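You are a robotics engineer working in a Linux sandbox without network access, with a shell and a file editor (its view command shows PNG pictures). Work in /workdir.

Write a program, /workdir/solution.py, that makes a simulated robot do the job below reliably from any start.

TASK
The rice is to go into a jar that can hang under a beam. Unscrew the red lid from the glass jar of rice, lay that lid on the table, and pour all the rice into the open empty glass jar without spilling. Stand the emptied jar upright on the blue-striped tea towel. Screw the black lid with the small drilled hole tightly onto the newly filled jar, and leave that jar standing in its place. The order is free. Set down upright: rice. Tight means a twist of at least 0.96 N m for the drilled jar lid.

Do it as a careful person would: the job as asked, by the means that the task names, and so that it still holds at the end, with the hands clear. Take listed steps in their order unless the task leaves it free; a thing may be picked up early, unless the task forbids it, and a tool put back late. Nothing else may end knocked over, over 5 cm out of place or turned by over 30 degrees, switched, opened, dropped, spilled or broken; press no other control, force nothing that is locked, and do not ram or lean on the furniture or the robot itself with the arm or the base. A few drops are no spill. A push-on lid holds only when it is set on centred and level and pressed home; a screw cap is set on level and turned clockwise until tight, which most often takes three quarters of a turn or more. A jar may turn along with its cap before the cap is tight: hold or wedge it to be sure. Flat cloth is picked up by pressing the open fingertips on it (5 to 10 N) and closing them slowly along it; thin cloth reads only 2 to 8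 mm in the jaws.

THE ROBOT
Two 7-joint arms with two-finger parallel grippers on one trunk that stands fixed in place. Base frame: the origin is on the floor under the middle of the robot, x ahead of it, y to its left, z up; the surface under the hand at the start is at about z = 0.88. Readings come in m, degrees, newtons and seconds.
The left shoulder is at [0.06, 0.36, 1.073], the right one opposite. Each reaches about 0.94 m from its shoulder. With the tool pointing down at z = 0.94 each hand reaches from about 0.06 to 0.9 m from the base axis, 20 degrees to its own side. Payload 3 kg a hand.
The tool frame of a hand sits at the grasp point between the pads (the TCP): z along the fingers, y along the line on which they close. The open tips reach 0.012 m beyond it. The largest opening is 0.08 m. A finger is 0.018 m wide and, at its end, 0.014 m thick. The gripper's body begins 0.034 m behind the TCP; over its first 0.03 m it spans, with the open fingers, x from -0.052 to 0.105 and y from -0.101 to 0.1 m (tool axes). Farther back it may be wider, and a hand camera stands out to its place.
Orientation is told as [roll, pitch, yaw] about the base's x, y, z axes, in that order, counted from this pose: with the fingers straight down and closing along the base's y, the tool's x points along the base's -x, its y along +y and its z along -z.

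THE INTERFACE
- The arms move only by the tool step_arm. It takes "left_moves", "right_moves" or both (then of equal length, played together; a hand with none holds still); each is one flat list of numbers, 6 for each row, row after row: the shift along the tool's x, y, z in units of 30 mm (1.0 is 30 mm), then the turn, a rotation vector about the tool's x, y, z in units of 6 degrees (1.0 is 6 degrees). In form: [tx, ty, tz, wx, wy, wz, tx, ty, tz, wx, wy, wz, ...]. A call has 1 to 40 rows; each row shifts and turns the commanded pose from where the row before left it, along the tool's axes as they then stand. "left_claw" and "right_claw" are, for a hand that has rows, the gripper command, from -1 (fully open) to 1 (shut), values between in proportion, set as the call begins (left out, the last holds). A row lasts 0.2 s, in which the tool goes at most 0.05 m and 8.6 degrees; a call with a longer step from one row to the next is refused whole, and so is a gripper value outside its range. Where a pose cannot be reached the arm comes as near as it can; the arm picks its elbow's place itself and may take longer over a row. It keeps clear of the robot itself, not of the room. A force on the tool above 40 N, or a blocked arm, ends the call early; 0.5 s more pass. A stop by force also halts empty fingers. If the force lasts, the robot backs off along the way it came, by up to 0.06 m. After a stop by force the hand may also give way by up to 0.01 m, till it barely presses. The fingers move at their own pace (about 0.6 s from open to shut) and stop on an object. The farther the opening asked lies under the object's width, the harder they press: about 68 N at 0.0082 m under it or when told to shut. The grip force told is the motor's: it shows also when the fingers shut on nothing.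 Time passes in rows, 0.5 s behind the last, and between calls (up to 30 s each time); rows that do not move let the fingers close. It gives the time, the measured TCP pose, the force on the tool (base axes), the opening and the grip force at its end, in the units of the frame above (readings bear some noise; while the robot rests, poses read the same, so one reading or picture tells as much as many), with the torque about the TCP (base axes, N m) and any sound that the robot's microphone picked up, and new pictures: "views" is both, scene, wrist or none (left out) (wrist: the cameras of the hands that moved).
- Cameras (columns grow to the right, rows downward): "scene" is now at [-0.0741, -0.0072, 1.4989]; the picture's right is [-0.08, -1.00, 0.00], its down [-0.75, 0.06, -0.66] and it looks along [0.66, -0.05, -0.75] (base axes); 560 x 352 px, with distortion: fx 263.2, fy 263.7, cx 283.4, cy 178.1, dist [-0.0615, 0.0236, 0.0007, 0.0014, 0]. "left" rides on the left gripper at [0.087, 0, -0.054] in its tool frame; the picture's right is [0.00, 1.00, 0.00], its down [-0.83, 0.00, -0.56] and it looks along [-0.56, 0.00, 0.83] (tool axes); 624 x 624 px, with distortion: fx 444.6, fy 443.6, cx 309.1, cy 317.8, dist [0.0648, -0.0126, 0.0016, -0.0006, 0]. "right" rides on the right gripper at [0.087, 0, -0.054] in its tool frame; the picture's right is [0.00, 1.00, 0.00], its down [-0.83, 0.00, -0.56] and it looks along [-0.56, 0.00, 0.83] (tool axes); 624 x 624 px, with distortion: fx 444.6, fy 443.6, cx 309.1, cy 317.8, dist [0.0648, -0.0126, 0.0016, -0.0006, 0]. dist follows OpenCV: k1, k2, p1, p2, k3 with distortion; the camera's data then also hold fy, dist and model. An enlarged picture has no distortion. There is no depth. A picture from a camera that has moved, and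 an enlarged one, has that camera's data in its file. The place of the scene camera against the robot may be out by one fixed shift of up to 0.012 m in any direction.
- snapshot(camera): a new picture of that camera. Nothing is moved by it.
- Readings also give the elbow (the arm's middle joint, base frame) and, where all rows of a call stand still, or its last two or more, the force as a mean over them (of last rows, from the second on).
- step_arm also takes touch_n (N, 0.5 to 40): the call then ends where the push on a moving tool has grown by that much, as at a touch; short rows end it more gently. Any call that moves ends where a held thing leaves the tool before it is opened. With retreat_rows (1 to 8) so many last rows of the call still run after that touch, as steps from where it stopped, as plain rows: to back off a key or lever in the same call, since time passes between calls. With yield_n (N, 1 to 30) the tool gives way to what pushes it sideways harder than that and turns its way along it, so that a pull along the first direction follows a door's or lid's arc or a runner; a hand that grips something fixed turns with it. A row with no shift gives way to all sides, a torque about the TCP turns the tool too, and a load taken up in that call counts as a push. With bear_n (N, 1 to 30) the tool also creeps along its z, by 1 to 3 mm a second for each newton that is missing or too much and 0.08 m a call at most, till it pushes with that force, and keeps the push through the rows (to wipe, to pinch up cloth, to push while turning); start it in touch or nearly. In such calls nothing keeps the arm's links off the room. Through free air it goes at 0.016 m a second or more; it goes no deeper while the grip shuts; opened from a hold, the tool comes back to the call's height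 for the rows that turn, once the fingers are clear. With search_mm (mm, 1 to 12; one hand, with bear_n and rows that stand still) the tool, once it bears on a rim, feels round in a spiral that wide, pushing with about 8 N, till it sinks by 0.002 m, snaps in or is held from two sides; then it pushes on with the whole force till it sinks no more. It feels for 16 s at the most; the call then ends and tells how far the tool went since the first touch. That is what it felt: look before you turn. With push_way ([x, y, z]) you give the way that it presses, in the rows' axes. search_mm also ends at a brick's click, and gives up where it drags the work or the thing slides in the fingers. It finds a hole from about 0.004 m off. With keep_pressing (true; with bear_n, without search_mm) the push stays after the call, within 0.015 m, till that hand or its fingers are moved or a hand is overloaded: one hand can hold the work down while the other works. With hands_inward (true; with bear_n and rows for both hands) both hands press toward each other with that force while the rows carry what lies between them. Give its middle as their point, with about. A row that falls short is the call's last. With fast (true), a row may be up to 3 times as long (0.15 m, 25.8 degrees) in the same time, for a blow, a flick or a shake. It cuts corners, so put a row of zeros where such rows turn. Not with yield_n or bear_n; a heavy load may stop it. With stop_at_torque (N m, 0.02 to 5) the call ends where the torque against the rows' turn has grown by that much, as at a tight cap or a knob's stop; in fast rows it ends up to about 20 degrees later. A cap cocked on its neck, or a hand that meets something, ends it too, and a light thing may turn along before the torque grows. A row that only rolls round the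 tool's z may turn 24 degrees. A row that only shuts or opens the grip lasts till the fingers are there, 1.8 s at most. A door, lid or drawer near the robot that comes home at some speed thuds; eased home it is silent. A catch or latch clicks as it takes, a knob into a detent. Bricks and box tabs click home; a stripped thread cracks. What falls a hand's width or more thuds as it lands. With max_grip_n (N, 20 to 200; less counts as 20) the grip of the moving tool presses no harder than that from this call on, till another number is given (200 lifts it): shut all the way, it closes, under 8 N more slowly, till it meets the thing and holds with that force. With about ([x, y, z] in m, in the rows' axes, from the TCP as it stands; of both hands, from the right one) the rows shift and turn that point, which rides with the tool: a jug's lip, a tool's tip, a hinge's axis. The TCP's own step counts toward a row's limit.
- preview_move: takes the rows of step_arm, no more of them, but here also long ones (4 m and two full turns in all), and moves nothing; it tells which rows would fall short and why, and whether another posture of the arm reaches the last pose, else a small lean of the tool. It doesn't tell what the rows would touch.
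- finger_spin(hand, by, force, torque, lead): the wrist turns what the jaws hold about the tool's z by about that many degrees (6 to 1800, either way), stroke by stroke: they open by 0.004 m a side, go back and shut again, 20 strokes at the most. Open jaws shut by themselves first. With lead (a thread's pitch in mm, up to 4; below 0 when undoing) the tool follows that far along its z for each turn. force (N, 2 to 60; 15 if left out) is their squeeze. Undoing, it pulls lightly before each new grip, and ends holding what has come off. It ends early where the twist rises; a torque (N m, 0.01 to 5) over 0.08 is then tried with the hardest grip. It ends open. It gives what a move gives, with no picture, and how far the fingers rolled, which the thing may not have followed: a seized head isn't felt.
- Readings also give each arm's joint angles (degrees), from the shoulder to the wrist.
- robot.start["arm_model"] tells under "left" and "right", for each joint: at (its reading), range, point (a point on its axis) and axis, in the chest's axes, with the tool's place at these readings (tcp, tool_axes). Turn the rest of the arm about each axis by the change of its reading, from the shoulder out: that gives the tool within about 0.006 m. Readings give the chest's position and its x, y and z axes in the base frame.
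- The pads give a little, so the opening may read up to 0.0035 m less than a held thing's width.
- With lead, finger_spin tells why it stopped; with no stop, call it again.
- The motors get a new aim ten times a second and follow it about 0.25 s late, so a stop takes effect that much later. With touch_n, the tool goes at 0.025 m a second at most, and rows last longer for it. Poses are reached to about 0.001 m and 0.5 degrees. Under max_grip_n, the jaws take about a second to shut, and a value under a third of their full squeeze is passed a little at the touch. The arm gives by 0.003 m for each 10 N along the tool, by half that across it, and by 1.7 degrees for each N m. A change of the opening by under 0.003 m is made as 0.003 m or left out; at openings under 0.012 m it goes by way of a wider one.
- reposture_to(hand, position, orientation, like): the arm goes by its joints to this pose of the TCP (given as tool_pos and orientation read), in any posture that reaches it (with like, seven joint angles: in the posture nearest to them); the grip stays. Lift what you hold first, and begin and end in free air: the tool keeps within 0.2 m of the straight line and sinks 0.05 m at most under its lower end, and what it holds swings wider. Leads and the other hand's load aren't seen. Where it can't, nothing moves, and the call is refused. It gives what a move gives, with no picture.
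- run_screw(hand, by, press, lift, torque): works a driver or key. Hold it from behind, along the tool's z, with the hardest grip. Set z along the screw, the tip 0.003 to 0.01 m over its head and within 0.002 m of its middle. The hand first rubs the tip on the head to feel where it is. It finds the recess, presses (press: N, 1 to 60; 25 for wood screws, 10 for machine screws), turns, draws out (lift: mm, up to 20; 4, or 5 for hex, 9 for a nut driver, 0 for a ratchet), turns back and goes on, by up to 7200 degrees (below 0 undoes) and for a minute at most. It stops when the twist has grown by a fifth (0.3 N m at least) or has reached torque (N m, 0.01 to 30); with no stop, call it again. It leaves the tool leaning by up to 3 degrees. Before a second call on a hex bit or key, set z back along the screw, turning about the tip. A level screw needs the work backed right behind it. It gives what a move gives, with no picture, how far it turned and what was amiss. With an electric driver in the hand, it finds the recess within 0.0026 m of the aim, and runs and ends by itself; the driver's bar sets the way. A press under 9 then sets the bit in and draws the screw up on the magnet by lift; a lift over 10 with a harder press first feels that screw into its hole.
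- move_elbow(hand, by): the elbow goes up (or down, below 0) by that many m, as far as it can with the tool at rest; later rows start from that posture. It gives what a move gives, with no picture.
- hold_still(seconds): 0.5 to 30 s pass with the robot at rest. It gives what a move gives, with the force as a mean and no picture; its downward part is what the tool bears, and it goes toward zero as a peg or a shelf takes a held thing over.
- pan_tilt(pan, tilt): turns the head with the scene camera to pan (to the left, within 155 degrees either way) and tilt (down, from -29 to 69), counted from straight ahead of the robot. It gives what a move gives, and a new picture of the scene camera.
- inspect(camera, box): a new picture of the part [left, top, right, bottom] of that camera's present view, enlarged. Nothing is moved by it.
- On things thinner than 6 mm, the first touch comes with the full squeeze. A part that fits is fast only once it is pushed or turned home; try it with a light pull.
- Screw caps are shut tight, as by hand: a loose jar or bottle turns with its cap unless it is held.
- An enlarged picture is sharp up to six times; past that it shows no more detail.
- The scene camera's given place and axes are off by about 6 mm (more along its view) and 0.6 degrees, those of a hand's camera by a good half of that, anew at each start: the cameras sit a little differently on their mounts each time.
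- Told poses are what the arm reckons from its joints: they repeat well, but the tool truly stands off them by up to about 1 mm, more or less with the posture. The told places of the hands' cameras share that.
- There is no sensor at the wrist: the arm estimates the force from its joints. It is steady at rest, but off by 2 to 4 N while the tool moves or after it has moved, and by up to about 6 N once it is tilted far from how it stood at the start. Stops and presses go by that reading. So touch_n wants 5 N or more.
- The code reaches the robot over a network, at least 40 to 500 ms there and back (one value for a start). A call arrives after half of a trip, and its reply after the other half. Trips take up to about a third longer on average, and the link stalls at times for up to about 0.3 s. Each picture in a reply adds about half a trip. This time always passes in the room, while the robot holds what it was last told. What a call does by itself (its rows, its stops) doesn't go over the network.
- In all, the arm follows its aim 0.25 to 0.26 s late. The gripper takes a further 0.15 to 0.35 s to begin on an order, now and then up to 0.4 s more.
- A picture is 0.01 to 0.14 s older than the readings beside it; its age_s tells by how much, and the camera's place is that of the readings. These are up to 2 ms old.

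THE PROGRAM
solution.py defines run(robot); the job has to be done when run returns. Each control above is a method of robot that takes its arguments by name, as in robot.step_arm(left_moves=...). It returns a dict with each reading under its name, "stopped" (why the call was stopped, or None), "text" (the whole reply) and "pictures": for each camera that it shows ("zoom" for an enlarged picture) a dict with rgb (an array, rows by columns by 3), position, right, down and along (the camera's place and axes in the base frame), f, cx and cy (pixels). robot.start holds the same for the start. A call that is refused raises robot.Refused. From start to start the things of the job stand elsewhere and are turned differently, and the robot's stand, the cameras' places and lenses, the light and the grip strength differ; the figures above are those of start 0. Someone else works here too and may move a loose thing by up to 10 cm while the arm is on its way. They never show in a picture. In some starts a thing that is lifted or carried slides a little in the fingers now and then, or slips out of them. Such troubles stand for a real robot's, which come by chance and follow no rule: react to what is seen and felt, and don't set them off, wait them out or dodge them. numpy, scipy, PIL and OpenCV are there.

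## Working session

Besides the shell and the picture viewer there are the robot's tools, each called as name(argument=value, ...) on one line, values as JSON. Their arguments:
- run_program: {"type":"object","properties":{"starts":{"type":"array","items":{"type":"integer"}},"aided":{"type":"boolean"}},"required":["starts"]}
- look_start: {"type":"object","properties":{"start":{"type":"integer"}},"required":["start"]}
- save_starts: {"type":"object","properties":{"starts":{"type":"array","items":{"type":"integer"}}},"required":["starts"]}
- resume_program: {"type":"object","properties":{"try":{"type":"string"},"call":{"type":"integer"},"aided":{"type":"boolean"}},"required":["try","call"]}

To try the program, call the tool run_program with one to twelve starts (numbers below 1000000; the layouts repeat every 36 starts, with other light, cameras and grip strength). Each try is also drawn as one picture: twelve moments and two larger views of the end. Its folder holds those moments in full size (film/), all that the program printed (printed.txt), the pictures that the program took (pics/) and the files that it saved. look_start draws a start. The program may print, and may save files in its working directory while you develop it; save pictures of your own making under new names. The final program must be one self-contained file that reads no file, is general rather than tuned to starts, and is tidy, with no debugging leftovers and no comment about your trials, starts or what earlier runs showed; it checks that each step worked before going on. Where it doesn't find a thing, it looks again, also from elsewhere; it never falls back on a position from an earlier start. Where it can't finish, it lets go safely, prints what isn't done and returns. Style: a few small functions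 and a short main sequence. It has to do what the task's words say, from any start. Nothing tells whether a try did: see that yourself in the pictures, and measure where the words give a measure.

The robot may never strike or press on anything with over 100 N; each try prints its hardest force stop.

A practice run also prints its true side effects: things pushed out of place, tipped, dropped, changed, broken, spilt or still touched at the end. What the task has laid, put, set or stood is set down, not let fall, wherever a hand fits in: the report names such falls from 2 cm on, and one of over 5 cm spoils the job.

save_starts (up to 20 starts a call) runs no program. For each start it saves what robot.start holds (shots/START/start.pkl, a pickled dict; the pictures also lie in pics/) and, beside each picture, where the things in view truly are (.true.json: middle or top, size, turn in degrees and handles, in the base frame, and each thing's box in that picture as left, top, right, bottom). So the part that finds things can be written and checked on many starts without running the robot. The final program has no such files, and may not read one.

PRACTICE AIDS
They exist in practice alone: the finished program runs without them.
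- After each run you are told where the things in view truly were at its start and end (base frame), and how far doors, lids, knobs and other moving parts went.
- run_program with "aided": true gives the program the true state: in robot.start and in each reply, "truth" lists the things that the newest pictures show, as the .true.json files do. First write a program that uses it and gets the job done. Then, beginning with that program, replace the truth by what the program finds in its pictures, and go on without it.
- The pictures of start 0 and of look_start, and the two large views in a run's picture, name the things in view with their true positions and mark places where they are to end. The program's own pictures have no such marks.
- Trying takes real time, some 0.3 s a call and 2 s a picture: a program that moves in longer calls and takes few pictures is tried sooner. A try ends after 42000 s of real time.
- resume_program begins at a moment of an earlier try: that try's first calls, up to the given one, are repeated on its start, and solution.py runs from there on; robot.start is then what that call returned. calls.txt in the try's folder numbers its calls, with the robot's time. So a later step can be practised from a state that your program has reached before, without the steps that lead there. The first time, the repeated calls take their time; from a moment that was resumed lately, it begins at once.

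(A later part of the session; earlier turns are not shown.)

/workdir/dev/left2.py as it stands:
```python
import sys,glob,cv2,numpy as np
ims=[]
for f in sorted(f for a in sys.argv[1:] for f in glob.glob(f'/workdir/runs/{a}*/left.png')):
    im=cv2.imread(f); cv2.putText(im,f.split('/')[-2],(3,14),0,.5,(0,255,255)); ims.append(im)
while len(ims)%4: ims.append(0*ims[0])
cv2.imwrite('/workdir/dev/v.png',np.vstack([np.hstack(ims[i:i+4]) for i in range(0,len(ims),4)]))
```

```bash
cd /workdir; cat src/2_kin.py src/3_vision.py
```

```text
# ---------------------------------------------------------------- arm model

CAMERA = (0.087, 0, -0.054)
# Balls (x, y, z, radius) in the tool frame that cover the hand, and a jar held in it.
HAND = np.array(
    [(0, y, z, 0.03) for y in (-0.072, -0.025, 0.025, 0.072) for z in (-0.062, -0.092)]
    + [(0, y, z, 0.012) for y in (-0.047, 0.047) for z in (0, -0.02)]
    + [(0, 0, z, 0.046) for z in (-0.15, -0.2, -0.245)]
    + [(0, y, -0.125, 0.035) for y in (-0.055, 0.055)]
    + [(-0.027, 0, -0.076, 0.025), (0.094, 0, -0.064, 0.021), (0.055, 0, -0.068, 0.015)])
NOTHING = np.zeros((0, 4))
# Ways to hold a thing: the TCP's height while it stands on the table, the balls that cover it,
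# and the turns that it may be given on its way.
Grip = namedtuple("Grip", "height balls turns")
BY_SIDE = Grip(HOLD_HEIGHT, np.array([(x, 0, HOLD_SHORT, JAR_RADIUS) for x in (-0.035, 0, 0.035)]), TURNS)
BY_NECK = Grip(0.117, np.array([(0, 0, z, JAR_RADIUS) for z in (0.02, 0.055, 0.09)]), [0])
BY_EDGE = Grip(LOWEST, np.array([(x, 0, 0.003, 0.012) for x in (-0.025, 0.025)]), TURNS)


class Linkage:
    """Kinematics of one arm, for many postures (rows of seven angles, radians) at once."""

    def __init__(self, model, chest):
        self.zero, self.limits = np.radians(model["at"]), np.radians(model["range"]).T
        self.points = np.add(model["point"], chest)
        self.axes = model["axis"] / np.linalg.norm(model["axis"], axis=1, keepdims=True)
        self.tool = make_pose(np.add(model["tcp"], chest), *np.array(model["tool_axes"])[::2])
        self.side = np.sign(self.points[0, 1])      # the arms mirror each other
        self.blocked = []       # postures in which the arm met something

    def forward(self, postures):
        """The tool poses, and a point and the axis of each joint."""
        frame, points, axes = np.tile(np.eye(4), (len(postures), 1, 1)), [], []
        for point, axis, angle in zip(self.points, self.axes, (postures - self.zero).T):
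            points.append(frame[:, :3, :3] @ point + frame[:, :3, 3])
            axes.append(frame[:, :3, :3] @ axis)
            joint = np.tile(np.eye(4), (len(postures), 1, 1))
            joint[:, :3, :3] = Rotation.from_rotvec(np.outer(angle, axis)).as_matrix()
            joint[:, :3, 3] = point - joint[:, :3, :3] @ point
            frame = frame @ joint
        return frame @ self.tool, np.stack(points, 1), np.stack(axes, 1)

    def follow(self, postures, goals, rounds):
        """Go to the goal poses by the least joint motion, as the arm does; and which got there."""
        for _ in range(rounds):
            poses, points, axes = self.forward(postures)
            miss = np.hstack([(goals - poses)[:, :3, 3], 0.3 * spin_between(poses, goals)])
            rates = np.concatenate([np.cross(axes, poses[:, None, :3, 3] - points), 0.3 * axes], 2)
            damped = rates.transpose(0, 2, 1) @ rates + 1e-4 * np.eye(6)
            change = (rates @ np.linalg.solve(damped, miss[..., None]))[..., 0]
            change /= np.maximum(1, np.abs(change).max(1, keepdims=True) / 0.4)
            postures = np.clip(postures + change, *self.limits)
        return postures, np.abs(miss).max(1) < 0.002

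    def spare(self, postures):
        """How far each joint is from its nearer limit."""
        return np.minimum(postures - self.limits[0], self.limits[1] - postures)

    def balls(self, postures, load=NOTHING):
        """Balls (x, y, z, radius) that cover the arm, from the shoulder out, and its load."""
        poses, points, axes = self.forward(postures)
        shoulder, upper, elbow, wrist = (points[:, joint] for joint in (1, 2, 3, 5))
        forearm = axes[:, 4] * np.sum(axes[:, 4] * (elbow - wrist), 1, keepdims=True)
        links = [(shoulder + k * axes[:, 1], 0.07) for k in (-0.065, 0, 0.065)]
        links += [(shoulder + k * (upper - shoulder), 0.07) for k in (0.25, 0.5, 0.75, 1)]
        links += [(elbow + k * axes[:, 3], 0.068) for k in (-0.05, 0.05)]
        links += [(wrist + k * forearm, 0.065) for k in (0.9, 0.7, 0.5)]
        links += [(wrist + k * forearm - 0.075 * self.side * axes[:, 5], 0.055) for k in (0.4, 0.2, 0)]
        links += [(wrist, 0.06)]
        arm = np.stack([np.column_stack([centre, np.full(len(centre), r)]) for centre, r in links], 1)
        hand = np.tile(np.vstack([HAND, load]), (len(postures), 1, 1))
        hand[..., :3] = hand[..., :3] @ poses[:, :3, :3].transpose(0, 2, 1) + poses[:, None, :3, 3]
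        return np.concatenate([arm, hand], 1)


class Arm:
    """One arm with its gripper and camera."""

    def __init__(self, robot, hand, readings):
        self.robot, self.hand, self.readings = robot, hand, readings
        self.links = Linkage(readings["arm_model"][hand], readings["chest position"])
        self.camera_error = np.zeros(3)     # along the tool's axes
        self.camera_doubt = 0.008           # how far it may still be off along z
        self.load = self.grip = None        # the thing that it carries, and how

    def read(self, name):
        return np.array(self.readings[f"{self.hand}_{name}"])

    @property
    def pose(self):
        axes = Rotation.from_euler("xyz", self.read("orientation"), degrees=True).as_matrix()
        return make_pose(self.read("tool_pos"), -axes[:, 0], -axes[:, 2])

    @property
    def posture(self):
        return np.radians(self.read("joint angles"))

    @property
    def holds(self):
        """Whether the jaws are shut on something as wide as a jar or a lid."""
        return 0.055 < self.read("width") < 0.075

    def call(self, control, **arguments):
        """Run a control; return whether it ended at the touch or torque that was asked for."""
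        reply = getattr(self.robot, control)(**arguments)
        self.readings.update(reply)
        stop = reply["stopped"] or ("out of reach" if "out of reach" in reply["text"] else "")
        if self.load and (not self.holds or "left the tool" in stop):
            lost, self.load = self.load, None
            lost.fell = lost.top == LID_HEIGHT
            raise Trouble(f"the {lost.name} slipped out of the hand")
        if "blocked" in stop:
            self.links.blocked.append(self.posture)
        if stop and "asked" not in stop:
            raise Trouble(f"the {self.hand} arm did not get through: {stop}")
        return bool(stop)

    def step(self, rows, **options):
        return any(self.call("step_arm", **{f"{self.hand}_moves": np.ravel(rows[i:i + 40]).tolist()}, **options)
                   for i in range(0, len(rows), 40))

    def move(self, *goals, reach=0.02, turn=5, **options):
        """Go straight from pose to pose, by at most reach m and turn degrees a row."""
        poses = [self.pose]
        for goal in goals:
            poses += [blend(poses[-1], goal, share) for share in shares(poses[-1], goal, reach, turn)]
        changes = np.linalg.inv(poses[:-1]) @ poses[1:]
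        turns = Rotation.from_matrix(changes[:, :3, :3]).as_rotvec(degrees=True)
        return self.step(np.hstack([changes[:, :3, 3] / 0.03, turns / 6]), **options)

    def jaws(self, shut):
        if not shut:
            self.load = None
        self.step(np.zeros((5, 6)), **{f"{self.hand}_claw": 1 if shut else -1})
        if shut and not self.holds:
            raise Trouble(f"the {self.hand} hand shut on nothing")

    def seat(self):
        """Feel round with the lid in the jaws till it sinks over the jar's neck."""
        with contextlib.suppress(Trouble):
            self.step(np.zeros((5, 6)), bear_n=10, search_mm=5)

    def touch_down(self, height):
        """Sink until something stops the hand; a stop well over the expected TCP height has to come twice."""
        last_stop = np.inf
        while self.move(at_height(self.pose, max(height - 0.03, LOWEST)), reach=0.002, touch_n=6):
            stop = height_of(self.pose)
            if stop < height + 0.006 or stop > last_stop - 0.0015:
                return
            last_stop = stop
            self.move(shifted(self.pose, 0.004 * UP))
        if height > LOWEST:
            raise Trouble(f"the {self.hand} hand felt nothing under it")

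    def travel(self, goal, room):
        """Go by the joints to a posture, straight or by way of a higher one, whichever is clearest."""
        here, middle = self.posture, (self.posture + goal) / 2
        vias = [middle + np.radians([0, -lean, 0, -lean, 0, 0, 0]) for lean in (0, 12, 25)] + [REST, *LOOKOUTS]
        via = min(vias, key=lambda via: room.risk(np.vstack([np.linspace(here, via, 15), np.linspace(via, goal, 15)])))
        for first, last in ((here, via), (via, goal)):
            for posture in np.linspace(first, last, int(np.abs(last - first).max() / 0.8) + 2)[1:]:
                poses = self.links.forward(np.linspace(self.posture, posture, 5)[1:])[0]
                angles = Rotation.from_matrix(poses[-1, :3, :3] * [-1, 1, -1]).as_euler("xyz", degrees=True)
                try:
                    self.call("reposture_to", hand=self.hand, position=poses[-1, :3, 3].tolist(),
                              orientation=angles.tolist(), like=np.degrees(posture).tolist())
                except self.robot.Refused:
                    self.move(*poses)

    def picture(self):
        picture = self.robot.snapshot(camera=self.hand)["pictures"][self.hand]
        return {**picture, "rgb": picture["rgb"].astype(np.float32),
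                "position": picture["position"] - self.pose[:3, :3] @ self.camera_error}


# ---------------------------------------------------------------- vision

# The circles that show on each kind of thing: (radius, depth under its top, weight).
LID_CIRCLES = [(0.0328, 0, 0.75), (0.034, LID_HEIGHT, 0.25)]
JAR_CIRCLES = [(0.0285, 0, 0.3), (0.0308, 0, 0.3), (0.0345, 0.027, 0.3), (0.035, JAR_HEIGHT, 0.1)]


def level_grid(middle, span, step):
    """Points on the table top, up to span from middle."""
    offsets = np.arange(-round(span / step), round(span / step) + 1) * step
    x, y = np.meshgrid(middle[0] + offsets, middle[1] + offsets, indexing="ij")
    return np.dstack([x, y, np.full_like(x, TABLE)])


def colours_at(picture, points):
    """The picture's colours at a grid of points, and which of the points it shows."""
    rays = points - picture["position"]
    depth = np.maximum(rays @ picture["along"], 1e-3)
    x, y = rays @ picture["right"] / depth, rays @ picture["down"] / depth
    k1, k2, p1, p2, _ = picture.get("dist", np.zeros(5))
    square = np.minimum(x * x + y * y, 3)
    bend = 1 + k1 * square + k2 * square ** 2
    column = picture["cx"] + picture["f"] * (x * bend + 2 * p1 * x * y + p2 * (square + 2 * x * x))
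    row = picture["cy"] + picture.get("fy", picture["f"]) * (y * bend + 2 * p2 * x * y + p1 * (square + 2 * y * y))
    rgb = np.asarray(picture["rgb"], np.float32)
    shown = (column > 0) & (row > 0) & (column < rgb.shape[1] - 1) & (row < rgb.shape[0] - 1)
    return cv2.remap(rgb, column.astype(np.float32), row.astype(np.float32), cv2.INTER_LINEAR,
                     borderMode=cv2.BORDER_REPLICATE), shown


def circle_match(picture, grid, radius):
    """For each grid point, how well the edges round it follow a circle (0 to 1)."""
    step = np.linalg.norm(grid[0, 1] - grid[0, 0])
    colours, shown = colours_at(picture, grid)
    light = cv2.GaussianBlur(np.log(colours + 12), (0, 0), 0.8)
    slope = np.gradient(light, axis=0) + 1j * np.gradient(light, axis=1)
    edges = shown * (slope ** 2).sum(2) / ((np.abs(slope) ** 2).sum(2) + 0.04 ** 2)
    reach = int(radius / step) + 3
    row, column = np.mgrid[-reach:reach + 1, -reach:reach + 1]
    band = np.exp(-0.5 * (np.hypot(row, column) - radius / step) ** 2)
    circle = band / band.sum() * np.exp(2j * np.arctan2(column, row))
    return cv2.filter2D(edges.real, -1, circle.real) + cv2.filter2D(edges.imag, -1, circle.imag)


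def outline_match(picture, grid, circles, top):
    return sum(weight * circle_match(picture, grid + (top - depth) * UP, radius) for radius, depth, weight in circles)


def likeness(picture, grid, thing):
    """For each grid point, how much it looks as if the thing stood there."""
    score = outline_match(picture, grid, JAR_CIRCLES if thing.colour == "glass" else LID_CIRCLES, thing.top)
    if thing.fell:
        return score
    colours, _ = colours_at(picture, grid + thing.top * UP)
    size = int(0.04 / np.linalg.norm(grid[0, 1] - grid[0, 0]))
    red, green, blue = cv2.split(cv2.blur(colours, (size, size)))
    is_red = red > 1.6 * green
    is_black = (red < 1.15 * blue + 6) & (green < 100)
    return score * {"red": is_red, "black": is_black, "glass": ~is_red}[thing.colour]


def peak(grid, score):
    best = np.unravel_index(score.argmax(), score.shape)
    return grid[best][:2], score[best]


def locate(picture, grid, thing, raised=0.0, allowed=True):
    """The best likeness on the grid and its place, with the camera taken to be raised by so much."""
    xy, match = peak(grid, allowed * likeness({**picture, "position": picture["position"] + raised * UP}, grid, thing))
    return match, tuple(xy)


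def camera_error(pictures, poses, thing):
    """The camera's offset (tool axes) at which pictures from several poses agree on a thing's place."""
    grid, fits = level_grid(thing.xy, 0.07, 0.0005), []
    terms = np.vstack([np.hstack([np.eye(2), pose[:2, :2]]) for pose in poses])
    for raised in np.arange(-0.02, 0.021, 0.002):
        matches, places = zip(*(locate(picture, grid, thing, raised) for picture in pictures))
        answer = np.linalg.lstsq(terms, np.hstack(places), rcond=None)[0]
        miss = np.linalg.norm(terms @ answer - np.hstack(places))
        if miss < 0.004 and np.mean(matches) > SURE:
            fits.append((miss - 0.01 * np.mean(matches), *answer[2:], raised))
    if not fits:
        raise Trouble(f"the pictures of the {thing.name} do not agree")
    return np.array(min(fits)[1:])


def slip_of(arm, last, wedged):
    """How a side hand has to shift, and roll if the jar is wedged in its jaws, to make up for the jar's slipping."""
    picture, grid = arm.picture(), level_grid((0, 0), 0.046, 0.001)
    between_pads = np.all(np.abs(grid[..., :2]) < (0.0085, 0.0025), axis=-1)

    def fit(slip):
        frame = from_side((0, 0), 0) @ slip @ np.linalg.inv(arm.pose)
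        view = {**picture, **{key: frame[:3, :3] @ picture[key] for key in ("position", "right", "down", "along")}}
        view["position"] += frame[:3, 3]
        return outline_match(view, grid, JAR_CIRCLES[:3], JAR_HEIGHT)[between_pads].max() - 0.25 * unlike(slip, last)

    return max((make_pose([slid, 0, 0], towards(roll), UP) for slid in np.arange(-0.016, 0.047, 0.002)
                for roll in (range(-15, 16, 3) if wedged else [0])), key=fit)


def light_on(picture, middle, height, span):
    """The brightness, on a log scale, of a small level square."""
    return np.log(colours_at(picture, level_grid(middle, span, 0.0005) + height * UP)[0][..., 1] + 12)


def shows_rice(picture, xy):
    """Whether the bottom of the jar at xy looks grainy."""
    light = light_on(picture, xy, 0.015, 0.02)
    return np.median(np.abs(cv2.GaussianBlur(light, (0, 0), 1) - cv2.GaussianBlur(light, (0, 0), 5))) > 0.03


def shows_grains(picture, arm, xy):
    """Whether specks like grains show in a side hand's jar, on the edge of the bottom that was tipped towards xy."""
    bottom = (arm.pose @ [0.004 - arm.grip.height, 0, HOLD_SHORT, 1])[:3]
    light = light_on(picture, bottom + 0.022 * towards(heading_of(xy - bottom[:2])), bottom[2] - TABLE, 0.014)
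    return np.sum(ndimage.grey_opening(light, 5) - ndimage.grey_opening(light, 9) > 0.3) > 20


def is_plain(picture, thing):
    """Whether a thing's top shows in one shade, as a lid's outside does but not its inside or an open jar."""
    on_top = np.linalg.norm(level_grid((0, 0), JAR_RADIUS, 0.0005)[..., :2], axis=-1) < JAR_RADIUS
    dark, light = np.percentile(light_on(picture, thing.xy, thing.top, JAR_RADIUS)[on_top], (2, 60))
    return light - dark < 0.56


def towel_depth(pictures, grid):
    """For each grid point, how far inside the edge of the blue-striped towel it lies."""
    step = np.linalg.norm(grid[0, 1] - grid[0, 0])
    window = np.ones((int(0.03 / step) | 1,) * 2, np.uint8)
    stripes = np.zeros(grid.shape[:2], np.uint8)
    for picture in pictures:
        colours, shown = colours_at(picture, grid)
        cloth = cv2.morphologyEx(colours, cv2.MORPH_CLOSE, window) + 5
        red, green, blue = cv2.split((colours + 5) / cloth)
        on_white = cloth.max(2) < 1.4 * cloth.min(2)
        stripes |= shown & on_white & (red < 0.6) & (blue > np.maximum(1.3 * red, 1.1 * green)) & (blue > 0.45)
    return inside(hull(largest_part(stripes > 0, cv2.dilate(stripes, window, iterations=2))), step)


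def background(picture, grid, sample):
    """The picture above the fingers as two masks: the table's colour at the sample points, and the ground's."""
    light = np.log(cv2.medianBlur(picture["rgb"][:int(0.72 * len(picture["rgb"]))].astype(np.uint8), 9) + 6.0)
    colours, shown = colours_at({**picture, "rgb": light}, grid)
    if not (shown & sample).any():
        return None
    red, green, blue = cv2.split(light - np.median(colours[shown & sample], axis=0))
    table = (np.hypot(red - green, blue - green) < 0.15) & (np.abs(green) < 0.65)
    ground = (red - green > -0.45) & (red - green < -0.02) & (blue - green < -0.08)
    return {**picture, "rgb": np.dstack([table, ground])}


def votes(masks, points):
    """How many of the masks show each point, how many show table behind it, and how many ground."""
    views = [colours_at(mask, points) for mask in masks]
    behind = sum(shown[..., None] & (kinds > 0.5) for kinds, shown in views)
    return sum(shown for _, shown in views), behind[..., 0], behind[..., 1]


def hull(mask):
    filled = np.zeros(mask.shape, np.uint8)
    if mask.any():
        cv2.fillConvexPoly(filled, cv2.convexHull(cv2.findNonZero(mask.astype(np.uint8))), 1)
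    return filled > 0


def largest_part(mask, joined):
    labels, _ = ndimage.label(joined)
    return mask & (labels == np.bincount(labels.ravel(), mask.ravel()).argmax())


def inside(mask, step):
    """How far inside the mask each of its points lies."""
    return ndimage.distance_transform_edt(mask) * step


def distance_to(grid, places):
    return cdist(grid[..., :2].reshape(-1, 2), [*places, (np.inf, np.inf)]).min(1).reshape(grid.shape[:2])


class Table:
    """What is known of the table: the things of the job, the towel, free places and clutter."""

    MIDDLE, STEP = (0.5, -0.1), 0.01

    def __init__(self, things):
        self.things = things
        self.blind = []     # hand poses from which a thing was not seen
        self.grid = level_grid(self.MIDDLE, 0.7, self.STEP)
        self.towel = self.free = np.zeros(self.grid.shape[:2])
        self.set_clutter(np.where(self.grid[..., 0] > 0.3, 0.27, 0.13))

    def standing(self, but=()):
        return [thing for thing in self.things if thing.xy is not None and thing not in but]

    def distance_to_things(self, grid, but=()):
        return distance_to(grid, [thing.xy for thing in self.standing(but)])

    def guesses(self, pictures, thing):
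        """The likeliest places of a thing, by the two pictures that show it best."""
        grid = level_grid(self.MIDDLE, 0.5, 0.00125)
        scores = np.sort([ndimage.maximum_filter(likeness(picture, grid, thing), 9) for picture in pictures], 0)
        score = cv2.blur(scores[-2:].mean(0), (7, 7)) * (self.distance_to_things(grid, [thing]) > 0.06)
        for _ in range(3):
            xy, _ = peak(grid, score)
            yield xy
            score *= np.linalg.norm(grid[..., :2] - xy, axis=-1) > 0.06

    def see_towel(self, pictures):
        depth = towel_depth(pictures, level_grid(self.MIDDLE, 0.7, self.STEP / 4))[::4, ::4]
        if depth.max() < 0.07:
            raise Trouble("the towel is not to be seen")
        self.towel = depth

    def see_clutter(self, pictures):
        """Anything may stand as high as it can without hiding table or ground that was seen."""
        near = self.distance_to_things(self.grid)
        masks = [background(picture, self.grid, (near > 0.05) & (near < 0.1)) for picture in pictures]
        masks = [mask for mask in masks if mask]
        shown, bare, _ = votes(masks, self.grid)
        top = (bare > 0.5 * shown) | (near < 0.05)
        self.free = inside(largest_part(top, top), self.STEP)
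        hidden = (self.grid[..., 0] > 0.25) & (near > 0.05) & (inside(self.towel == 0, self.STEP) > 0.05)
        heights = np.zeros(hidden.shape)
        for height in np.arange(0, 0.27, self.STEP):
            shown, bare, ground = votes(masks, self.grid + height * UP)
            hidden &= (shown > 0) & (bare + ground == 0)
            heights += self.STEP * hidden
        self.set_clutter(np.maximum(heights, ndimage.maximum_filter(heights * (heights > 0.2), 11)))

    def set_clutter(self, heights):
        self.heights = heights
        self.space = inside(heights[..., None] <= np.arange(40) * self.STEP, self.STEP)

    def clutter_gap(self, points):
        cells = np.round((points - self.grid[0, 0]) / self.STEP).astype(int)
        return self.space[tuple(np.moveaxis(np.clip(cells, 0, np.array(self.space.shape) - 1), -1, 0))]

    def free_spots(self, near, count, but=()):
        """Places clear of the things and their homes, well apart, the nearest to a point first."""
        homes = [thing.home for thing in self.things if thing.home is not None]
        apart = np.minimum(self.distance_to_things(self.grid, but), distance_to(self.grid, homes))
        places, chosen = self.grid[(self.free > 0.07) & (apart > ELBOW_ROOM)][:, :2], []
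        for place in places[np.argsort(np.linalg.norm(places - near, axis=1))]:
            if len(chosen) < count and all(np.linalg.norm(place - other) > 0.06 for other in chosen):
                chosen.append(place)
        return chosen

    def on_towel(self, xy):
        return self.towel[tuple(np.round((xy - self.grid[0, 0, :2]) / self.STEP).astype(int))] > JAR_RADIUS

    def towel_spots(self):
        """Places well inside the towel, from its middle towards the robot."""
        inner = self.grid[self.towel >= 0.8 * self.towel.max()][:, :2]
        return np.linspace(inner.mean(0), min(inner, key=np.linalg.norm), 3)
```

```bash
cd /workdir; cat src/4_plan.py; cat dev/wrap.py; cat dev/exp_seat.py; cat dev/exp_lift.py; ls runs | tail -20
```

```text
# ---------------------------------------------------------------- planning

FOREARM, GRIPPER = 9, 16    # the first ball beyond the elbow, and the first beyond the wrist
MAST = np.array([(-0.15, 0, z, 0.1) for z in np.arange(1.0, 1.6, 0.1)])
ARM_BASES = np.array([(0.06, y, z, 0.095) for y in (-0.36, 0.36) for z in (0.87, 0.97, 1.07)])
ARM_MARGINS = np.r_[[0.025] * GRIPPER, [0] * len(HAND)]    # the robot keeps these to itself
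TWISTING = [(0.002, STROKE), (0.002, -STROKE), (0.04, -STROKE)]
POOR = 110      # the cost from which a plan is only a last resort


class Room:
    """All that one arm has to keep clear of: the table, what stands on it, and the other arm's balls."""

    def __init__(self, links, table, other, but=()):
        self.links, self.table, self.things = links, table, table.standing(but)
        self.robot = np.vstack([MAST, ARM_BASES, *(other + np.outer(ARM_MARGINS, [0, 0, 0, 1]))])

    def without(self, thing):
        room = copy.copy(self)
        room.things = [other for other in self.things if other is not thing]
        return room

    def gaps(self, postures, load=NOTHING):
        """The free space round each ball of the forearm, the hand and its load."""
        balls = self.links.balls(postures, load)[:, FOREARM:]
        centres = balls[..., :3]
        gaps = centres[..., 2] - TABLE - 0.008
        gaps[:, GRIPPER - FOREARM:] += 0.02     # the fingers and their load go down to the table
        gaps = np.minimum(gaps, self.table.clutter_gap(centres))
        for thing in self.things:
            beside = np.linalg.norm(centres[..., :2] - thing.xy, axis=-1) - JAR_RADIUS
            gaps = np.minimum(gaps, np.maximum(beside, centres[..., 2] - TABLE - thing.top) - 0.005)
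        apart = cdist(centres.reshape(-1, 3), self.robot[:, :3]) - self.robot[:, 3]
        gaps = np.minimum(gaps, apart.min(1).reshape(gaps.shape)) - balls[..., 3]
        for blocked in self.links.blocked:
            gaps[:, 0] = np.minimum(gaps[:, 0], 0.1 * (np.linalg.norm(postures - blocked, axis=1) - 0.25))
        return gaps

    def risk(self, postures):
        """How near things and how long a way through these postures is."""
        if self.links.spare(postures).min() < 0:
            return np.inf
        length = np.linalg.norm(np.diff(postures, axis=0), axis=1).sum()
        return np.exp(-self.gaps(postures).min(0) / 0.02).sum() + 0.1 * length


@dataclass
class Plan:
    """Legs of tool poses for one arm, with the posture at the end of each."""
    legs: list
    postures: list
    cost: float = 0.0
    reserve: float = 0.0    # a plan made in advance keeps this much more clear


def begin(room, poses):
    """Plans that start at one of these poses, in the various postures that reach it."""
    if not poses:
        return []
    seeds = np.radians([(a, b, 0, 110, c, 110, d) for a, b in ((-40, 30), (20, -20), (20, 30), (80, 0))
                        for c in (-90, 0, 90) for d in (-140, 40)])
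    goals = np.repeat(poses, len(seeds), axis=0)
    postures, reached = room.links.follow(np.tile(seeds, (len(poses), 1)), goals, 25)
    clear = reached & (room.gaps(postures).min(1) > 0.002) & (room.links.spare(postures).min(1) > 0.06)
    return [Plan([[goal]], [posture], reserve=0.002) for goal, posture in zip(goals[clear], postures[clear])]


def extend(plans, choices, room, load=NOTHING, keep=60):
    """Add each leg of choices(last pose) to each plan; return those that are clear, the best first."""
    tries = [(plan, leg) for plan in plans for leg in choices(plan.legs[-1][-1])]
    if not tries:
        return []
    keys = np.array([[plan.legs[-1][-1], *leg] for plan, leg in tries])
    postures, costs = np.array([plan.postures[-1] for plan, _ in tries]), np.array([plan.cost for plan, _ in tries])
    live, gaps, spare = np.arange(len(tries)), room.gaps(postures, load), room.links.spare(postures)
    least_gaps = np.minimum(gaps - 0.001, plans[0].reserve)     # what starts too near may come no nearer
    least_spare = np.minimum(spare - 0.01, 0.05)
    for first, last in zip(keys.swapaxes(0, 1), keys.swapaxes(0, 1)[1:]):
        for share in shares(first, last, 0.035, 10):
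            moved, reached = room.links.follow(postures[live], blend(first[live], last[live], share), 3)
            costs[live] += 0.5 * np.linalg.norm(moved - postures[live], axis=1)
            postures[live] = moved
            gaps[live] = np.minimum(gaps[live], room.gaps(moved, load))
            spare[live] = np.minimum(spare[live], room.links.spare(moved))
            live = live[reached & (gaps > least_gaps)[live].all(1) & (spare > least_spare)[live].all(1)]
            if not len(live):
                return []
    costs += np.exp(-gaps / 0.02).sum(1) + 4 * np.exp(-spare / 0.15).sum(1)
    per_metre = [10, 10, 150 if len(load) else 10]      # a load is carried as low as it can be
    costs += np.linalg.norm(per_metre * np.diff(keys[..., :3, 3], axis=1), axis=-1).sum(1)
    costs += sum(20 * (unlike(keys, pose).min(1) < 1) for pose in room.table.blind)
    distinct = {}
    for i in live[np.argsort(costs[live])]:
        plan, leg = tries[i]
        longer = Plan(plan.legs + [leg], plan.postures + [postures[i]], costs[i], plan.reserve)
        distinct.setdefault(tuple(np.round(postures[i] / 0.3)), longer)
    return list(distinct.values())[:keep]


def plan_grasp(room, xy):
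    """Plans for taking a jar from the side: come down behind it, then forward."""
    def approach(pose):
        heading = heading_of(pose[:3, 2])
        return [[from_side(xy, heading, back=STANDOFF), from_side(xy, heading)]]

    poses = [from_side(xy, heading, 0.16, STANDOFF) for heading in range(0, 360, 15)]
    return extend(begin(room, poses), approach, room)


def plan_reach(room, thing, stops=((LOOK_HEIGHT, 0),), headings=range(0, 360, 30)):
    """Plans for looking at a thing from above and going on through stops (height over it, turn)."""
    plans = begin(room, [from_above(thing.xy, thing.top + LOOK_HEIGHT, heading) for heading in headings])
    return extend(plans, lambda pose: [[placed(pose, thing.xy, thing.top + up, turn) for up, turn in stops]], room)


def plan_looking_round(room, thing):
    return extend(plan_reach(room, thing), lambda pose: [looking_round(pose)], room)


def plan_pick(room, thing, grip):
    return plan_reach(room, thing, [(grip.height - thing.top, 0)])


def plan_set_down(plans, room, spots, grip):
    """Add two legs: carry the load over one of the spots, and set it down and draw back."""
    def carry(pose):
        return [way for spot in spots for turn in grip.turns
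                for way in ways(pose, placed(pose, spot, grip.height + CARRY_LIFT, turn))]

    def leave(pose):
        down = at_height(pose, grip.height)
        return [[down, *drawing_back(down)]]

    return extend(extend(plans[:30], carry, room, grip.balls, keep=200), leave, room)


def plan_shift(room, thing, grip, spots):
    return plan_set_down(plan_pick(room, thing, grip), room, spots, grip)


def plan_pour(plans, room, xy):
    """Add the legs to carry the held jar beside the one at xy, tip it and, if there is a way, go on to the towel."""
    def carry(pose):
        return [way for turn in TURNS for side in (-1, 1)
                for way in ways(pose, pouring(xy, heading_of(pose[:3, 2]) + turn, side, 0))]

    def tip(pose):
        return [tipping(pose, xy, TILTS + TILTS[-2::-1])]

    pours = extend(extend(plans, carry, room, BY_SIDE.balls, keep=300), tip, room)
    onward = plan_set_down(pours, room, room.table.towel_spots(), BY_SIDE)
    return onward + [replace(plan, cost=plan.cost + POOR) for plan in pours]


def plan_cap(plans, room, jar):
    """Add two legs: carry the held lid to where the hand camera measures a jar, and sink onto that."""
    def carry(pose):
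        return [way for turn in TURNS for way in ways(pose, placed(pose, jar.xy, jar.top + LOOK_HEIGHT, turn))]

    return extend(extend(plans[:30], carry, room, BY_EDGE.balls), lambda pose: [[at_height(pose, LID_GRIP)]], room)


def plan_fetch(room, lid, jar):
    return plan_cap(plan_pick(room, lid, BY_EDGE), room.without(jar), jar)


def plan_offer(room, xy):
    """Plans that start with the hand level over xy, and draw it back."""
    poses = [from_side(xy, heading, 0.12) @ make_pose([0, 0, 0], towards(roll), UP)
             for heading in range(0, 360, 45) for roll in (-45, 45)]
    return extend(begin(room, poses), lambda pose: [[advanced(pose, -STANDOFF)]], room)


def plan_take(room, offer):
    """Plans for taking a lid by its far face from a hand at the offer pose."""
    poses = [offer @ make_pose([0, 0, 2 * LOWEST - LID_HEIGHT + STANDOFF], towards(turn), -UP) for turn in (-90, 90)]
    return extend(begin(room, poses), lambda pose: [[advanced(pose, STANDOFF)]], room)


def plan_watch(room, thing, blockers):
    """Plans that start where the hand camera sees most of a thing's top past the blocking balls."""
    edge = rim_points(thing.xy, thing.top, 12)

    def shown(pose):
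        sight = np.linspace(edge, np.tile((pose @ [*CAMERA, 1])[:3], (len(edge), 1)), 20)
        return np.all(np.linalg.norm(sight[:, :, None] - blockers[:, :3], axis=-1) > blockers[:, 3], axis=(0, 2)).mean()

    poses = [from_above(thing.xy + out * towards(heading)[:2], thing.top + height, heading)
             for heading in range(0, 360, 20)
             for height, out in ((0.15, 0.06), (0.15, 0.14), (0.25, 0.1), (0.25, 0.22), (0.25, 0.33))]
    plans = begin(room, poses)
    for plan in plans:
        plan.cost = 20 * (1 - shown(plan.legs[0][0])) + 4 * np.linalg.norm(plan.legs[0][0][:3, 3] - edge.mean(0))
    return extend([plan for plan in plans if plan.cost < 9], lambda pose: [[pose]], room)




# ---- dev harness (never in the final file)
import time as _time, traceback as _tb
_run=run
class _Spy:
    def __init__(s,r): s._r=r; s.start=r.start; s.Refused=r.Refused; s.T={}; s.K={}; s.n=0; s.t=0; s.f=open('log.txt','w'); s.j=open('calls.jsonl','w'); s.note(r.start,'start',{})
    def log(s,*a): print(s.n,'t=%.0f'%s.t,*a,file=s.f,flush=True)
    def dump(s,name,k,o): print(__import__('json').dumps(dict(n=s.n,name=name,args=k,**{a:b for a,b in o.items() if a not in('pictures','arm_model')}),default=lambda x:np.asarray(x).tolist()),file=s.j,flush=True)
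    def note(s,o,name,k):
        s.t=o.get('t',s.t); s.o=o
        for t in o.get('truth',[]) or []:
            if 'jar' in t['name'] or 'towel' in t['name']:
                old=s.T.get(t['name']); s.T[t['name']]=t
                if old and (np.abs(np.subtract(old['centre'],t['centre'])).max()>.0025 or abs(old.get('tilt',0)-t.get('tilt',0))>2):
                    rel=''
                    for a in _J.arms if _J else []:
                        if a.hand+'_tool_pos' in o:
                            R=Rotation.from_euler('xyz',o[a.hand+'_orientation'],degrees=True).as_matrix()*[-1,1,-1]; d=R.T@(np.array(t['centre'])-o[a.hand+'_tool_pos'])
                            if np.linalg.norm(d)<.09: rel+=f' in {a.hand} {np.round(d*1e3).astype(int)}'
                    key=np.array([int(x) for x in __import__('re').findall(r'-?\d+',rel)][:3] or [99]*3); last=s.K.get(t['name']); s.K[t['name']]=key
                    if not rel or last is None or np.abs(key-last).max()>1 : s.log('   moved',t['name'],t['centre'],'tilt',t.get('tilt'),rel or 'FREE (was %s)'%old['centre'])
        if name=='step_arm' and ('stop_at_torque' in k or 'touch_n' in k or 'bear_n' in k or o['stopped']):
            h='left' if 'left_moves' in k else 'right'; g='right' if h=='left' else 'left'; L=s.T.get('drilled jar lid',{}); J=s.T.get('jam jar',{})
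            s.log('  ',h,{a:b for a,b in k.items() if 'moves' not in a},o[h+'_tool_pos'],'F',o[h+'_contact_force'],'Tz',o[h+'_wrist_torque'][2],o[g+'_wrist_torque'][2],'w',o[h+'_width'],'g',o[h+'_grip_force'],(o['stopped'] or '')[20:110],*(('lid',L.get('yaw'),L.get('centre'),'jar',J.get('yaw')) if 'bear_n' in k else ()))
    def __getattr__(s,name):
        def f(**k):
            try: o=getattr(s._r,name)(**k)
            except s.Refused as e: s.log('REFUSED',name,str(e)[:200]); s.dump(name,k,{'refused':str(e)}); raise
            s.n+=1; s.dump(name,k,o); s.note(o,name,k); return o
        return f
_J=None
_NAMES={'rice jar':'rice jar','second jar':'jam jar','red lid':'jar lid','black lid':'drilled jar lid'}
def run(robot):
    S=_Spy(robot); np.set_printoptions(precision=4,suppress=True,linewidth=200)
    def trace(cls,name):
        f=getattr(cls,name)
        def g(self,*a,**k):
            global _J
            if cls is Job: _J=self
            t0=_time.time()
            if name not in('look','plan_hold'): S.log(name,*[getattr(x,'name',None) or getattr(x,'hand','') for x in a])
            try: r=f(self,*a,**k)
            except Trouble as e: S.log('  !!',name,e,'%.2f'%_peak[-1] if name=='look' else ''); raise
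            if name=='look':
                T=S.T.get(_NAMES[a[1].name]); S.log('  look',a[0].hand,a[1].name,a[1].xy,'shift %.1f'%(r*1e3),'match %.2f'%max(_peak[-(3 if a[0].camera_doubt else 1):]),'err',T and np.round((a[1].xy-T['centre'][:2])*1e3,1),'tool',T and np.round((a[1].xy-T['centre'][:2])@a[0].pose[:2,:2]*1e3,1))
            if name=='plan_hold': S.log('  plan_hold',a[0].name,a[0].xy,len(r),[(x[1].hand,round(heading_of(x[0].legs[0][0][:3,2])),round(x[0].cost,1)) for x in sorted(r,key=lambda x:x[0].cost)[:2]],'%.0fs'%(_time.time()-t0))
            if name=='calibrate': S.log('  camera_error',a[0].camera_error*1e3)
            return r
        setattr(cls,name,g)
    global peak
    _peak=[0]; _p=peak
    def peak(g,s):
        r=_p(g,s); _peak.append(r[1]); return r
    global shows_grains
    _sg=shows_grains
    def shows_grains(p,arm,xy):
        r=_sg(p,arm,xy); b=(arm.pose@[0.004-arm.grip.height,0,HOLD_SHORT,1])[:3]; S.log('  grains',r)
        cv2.imwrite('bottom%d.png'%S.n,colours_at(p,level_grid(b,.04,.00025)+(b[2]-TABLE)*UP)[0][::-1,::-1,::-1].astype(np.uint8)); return r
    global slip_of
    _rh=slip_of
    def slip_of(arm,last,w):
        r=_rh(arm,last,w); T=S.T.get('rice jar'); ht=np.degrees(np.arccos(arm.pose[2,0]))
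        S.log('  slip','%.0f,%.1f'%(r[0,3]*1e3,heading_of(r[:3,0])),'at %.0f'%ht,'true',T and '%.0f,%.0f'%(-(np.linalg.inv(arm.pose)@[*T['centre'],1])[0]*1e3,T['tilt']-ht),'w',arm.read('width')); return r
    if not hasattr(Job,'_t'):
        Job._t=1
        for n in 'look plan_hold make_room relocate calibrate pick carry set_down shift check hold survey look_round turn_over is_capped unscrew lay_down cap open_jar pour stand_on_towel set_lid_on tighten put_back withdraw'.split():
            if hasattr(Job,n): trace(Job,n)
    try:
        _run(S)
        if _J.rice_jar.xy is not None and _J.rice_jar.home is not None:
            j=_J.rice_jar; j.xy=j.xy-np.array([max(0,j.xy[0]-.72),0]); a=_J.hover(j,_J.arms); p=a.picture(); T=S.T['rice jar']['centre']
            c=colours_at(p,level_grid(T[:2],.04,.00025)+.006*UP)[0]; cv2.imwrite('left.png',c[::-1,::-1,::-1].astype(np.uint8))
    except Exception: S.log(_tb.format_exc()); print(_tb.format_exc()[-600:])

def run(robot):
    import pickle
    warnings.filterwarnings("ignore"); np.set_printoptions(precision=4,suppress=True,linewidth=200)
    class R: pass
    robot.start.setdefault('arm_model', pickle.load(open('/workdir/shots/9/start.pkl','rb'))['arm_model'])
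    J=Job(robot); J.table.set_clutter(np.zeros(J.table.grid.shape[:2])); L=J.arms[0]
    L.camera_error=np.array([4.11,1.15])*1e-3
    J.black_lid.xy=np.array([.44,.14]); J.new_jar.xy=np.array([.505,.024]); jar=J.new_jar
    J.hover(J.black_lid,[L]); J.pick(L,J.black_lid,BY_EDGE)
    h=heading_of(L.pose[:3,0]); L.move(from_above(jar.xy,jar.top+LOOK_HEIGHT,h)); J.look(L,jar); print('seen',jar.xy)
    def st(tag):
        o=robot.snapshot(camera='left'); T={t['name']:t for t in o['truth']}
        print(tag,L.read('tool_pos'),'F',L.read('contact_force'),'w',L.read('width'),[(n,T[n]['centre'],T[n].get('tilt'),T[n].get('yaw')) for n in('jam jar','drilled jar lid') if n in T])
    for off in OFFS:
        xy=jar.xy+np.array(off)*1e-3
        L.move(from_above(xy,.15,h)); L.touch_down(LID_GRIP); st(f'touch {off}')
        if SEARCH:
            o=robot.step_arm(left_moves=[0]*30,bear_n=10,search_mm=5); L.readings.update(o); print(o['stopped'],[x for x in o['text'].split('\n') if 'first touch' in x],o['t']); st('search')
        L.move(at_height(L.pose,.15),reach=.004,touch_n=6); st('  lifted')

def run(robot):
    import pickle
    warnings.filterwarnings("ignore"); np.set_printoptions(precision=4,suppress=True,linewidth=200)
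    robot.start.setdefault('arm_model', pickle.load(open('/workdir/shots/9/start.pkl','rb'))['arm_model'])
    J=Job(robot); L=next(a for a in J.arms if a.holds)
    def st(tag):
        o=robot.snapshot(camera=L.hand); T={t['name']:t for t in o['truth']}
        print(tag,L.read('tool_pos'),'w',L.read('width'),[(n[:3],T[n]['centre'],T[n].get('tilt'),T[n].get('yaw')) for n in('jam jar','drilled jar lid') if n in T])
    st('before')
    undone = placed(L.pose, L.pose[:2, 3], height_of(L.pose), STROKE)
    L.move(undone, at_height(undone, OVER_JARS)); st('lifted')
052_start314
052_start317
052_start323
053_start296
053_start299
053_start305
053_start308
053_start316
053_start325
053_start327
053_start332
054_start263
054_start269
054_start316
054_start331
054_start337
054_start342
055_start342
056_start136
057_start149
```

```bash
cd /workdir; python3 dev/left2.py 054; ls runs/054_start269 runs/054_start331; grep -n "grains" runs/054_*/log.txt; grep -n -A14 " cap " runs/054_start342/log.txt | cut -c1-260 | head -60
```

```text
runs/054_start269:
bottom154.png
bottom174.png
bottom194.png
calls.jsonl
calls.txt
film
film.png
left.png
log.txt
pics
printed.txt
solution.py

runs/054_start331:
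bottom149.png
bottom169.png
bottom189.png
calls.jsonl
calls.txt
film
film.png
left.png
log.txt
pics
printed.txt
solution.py
runs/054_start263/log.txt:67:168 t=408   grains False
runs/054_start269/log.txt:45:154 t=301   grains True
runs/054_start269/log.txt:54:174 t=347   grains True
runs/054_start269/log.txt:63:194 t=393   grains True
runs/054_start316/log.txt:44:153 t=288   grains False
runs/054_start331/log.txt:44:149 t=286   grains True
runs/054_start331/log.txt:53:169 t=331   grains True
runs/054_start331/log.txt:62:189 t=375   grains False
runs/054_start337/log.txt:68:160 t=328   grains False
runs/054_start342/log.txt:97:200 t=480   grains False
108:233 t=548 cap second jar black lid
109-236 t=558 pick left black lid 
110-237 t=558   look left black lid [0.567 0.056] shift 0.7 match 0.71 err [ 1. -1.] tool [-1.  1.]
111-239 t=563    left {'touch_n': 8} [0.5669, 0.0558, 0.8939] F [0.8, -0.6, -0.2] Tz 0.01 -0.19 w 0.0799 g 0.0 
112-241 t=571    moved drilled jar lid [0.549, -0.079, 1.138] tilt 0  in left [1 0 7]
113-242 t=571   look left second jar [ 0.5501 -0.0802] shift 0.0 match 0.67 err [ 1.1 -0.2] tool [-0.2  1.1]
114-244 t=578    left {'touch_n': 6} [0.5505, -0.0803, 1.0181] F [0.0, 1.5, 2.5] Tz -0.09 0.06 w 0.0662 g 67.9 eft hand): the force on the tool changed by as much as was asked; the commanded pose now l
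115-246 t=581    left {'touch_n': 6} [0.5501, -0.0803, 1.018] F [0.5, 2.0, 1.4] Tz 0.02 0.09 w 0.0662 g 67.8 ft hand): the force on the tool changed by as much as was asked; the commanded pose now li
116-247 t=598    moved jam jar [0.55, -0.079, 0.944] tilt 3  in left [-1  2 76]
117-247 t=598    left {'bear_n': 10, 'search_mm': 5} [0.5474, -0.077, 1.0197] F [3.8, -0.5, 7.1] Tz -0.01 -0.02 w 0.0662 g 67.6  lid -44.0 [0.547, -0.076, 1.012] jar -150.0
118-248 t=601    moved jam jar [0.553, -0.079, 0.942] tilt 0  in left [-1  5 78]
119-248 t=601    moved drilled jar lid [0.546, -0.075, 1.007] tilt 15  in left [ 2 -1 12]
120-250 t=603   look left second jar [ 0.5481 -0.0812] shift 2.2 match 0.48 err [-4.9 -2.2] tool [-2.1 -5. ]
121-250 t=603 tighten
122-250 t=603 hold second jar
```

View /workdir/dev/v.png

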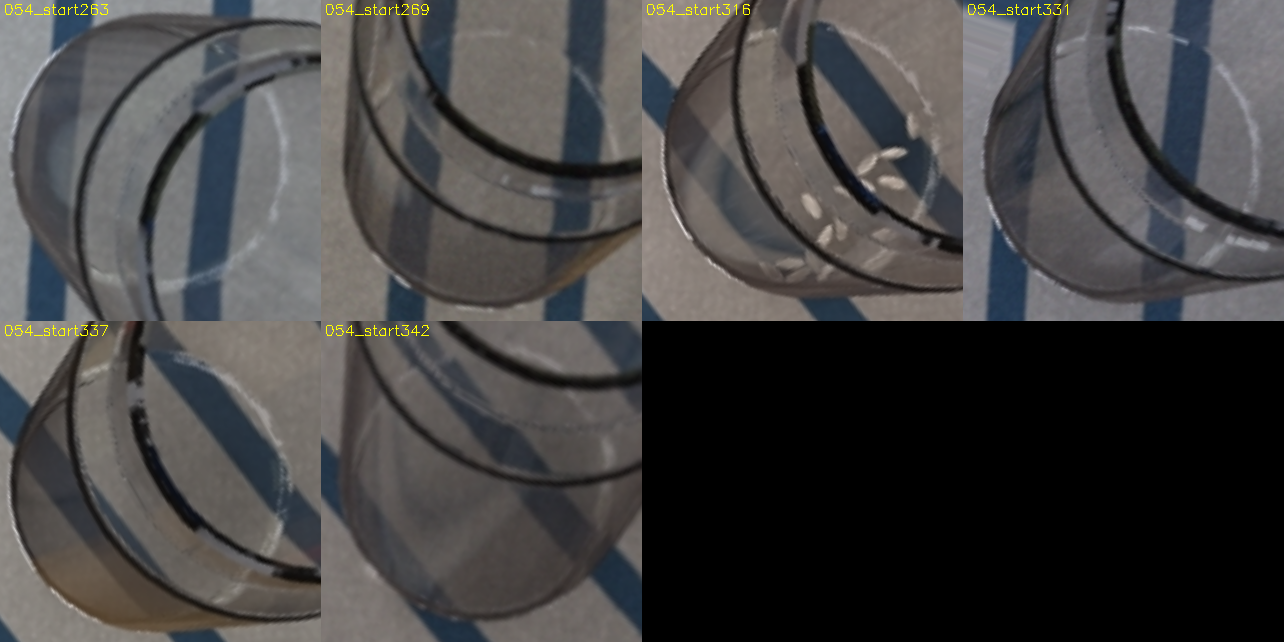

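```bash
cd /workdir; python3 - <<'E'
import glob,cv2,numpy as np
fs=sorted(glob.glob('runs/054_*/bottom*.png')); ims=[]
for f in fs:
    im=cv2.imread(f); im=cv2.resize(im,(321,321)); cv2.putText(im,f.split('start')[1],(2,14),0,.5,(0,255,255),1); ims.append(im)
while len(ims)%4: ims.append(np.zeros_like(ims[0]))
cv2.imwrite('dev/v.png',np.vstack([np.hstack(ims[i:i+4]) for i in range(0,len(ims),4)]))
E
grep -n "slip\|grains\|moved" runs/054_start316/log.txt | cut -c1-200 | head -40; cat runs/054_start316/printed.txt
```

```text
25:117 t=206    moved jar lid [0.607, -0.266, 1.017] tilt 0  in left [75  1  4] in right [-1  0  3]
27:118 t=208    moved jar lid [0.607, -0.266, 1.061] tilt 0  in right [-1  0  4]
32:121 t=219    moved jar lid [0.74, -0.411, 0.885] tilt 0  in right [-1  1  8]
35:131 t=240    moved rice jar [0.545, -0.12, 0.984] tilt 1  in left [2 0 4]
37:137 t=249   slip -2,0.0 at 59 true -2,-0 w 0.0703
38:139 t=253   slip 0,0.0 at 75 true -1,-0 w 0.0703
39:141 t=257   slip -2,0.0 at 90 true -1,0 w 0.0703
40:143 t=261   slip -2,0.0 at 105 true -2,0 w 0.0703
41:145 t=265   slip 0,0.0 at 120 true -1,-0 w 0.0703
42:147 t=269   slip 0,0.0 at 135 true -2,-0 w 0.0703
43:149 t=273   slip -2,0.0 at 150 true -2,0 w 0.0703
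44:153 t=288   grains False
59:192 t=370    moved drilled jar lid [0.452, -0.064, 1.137] tilt 0  in right [1 0 9]
Done.
```

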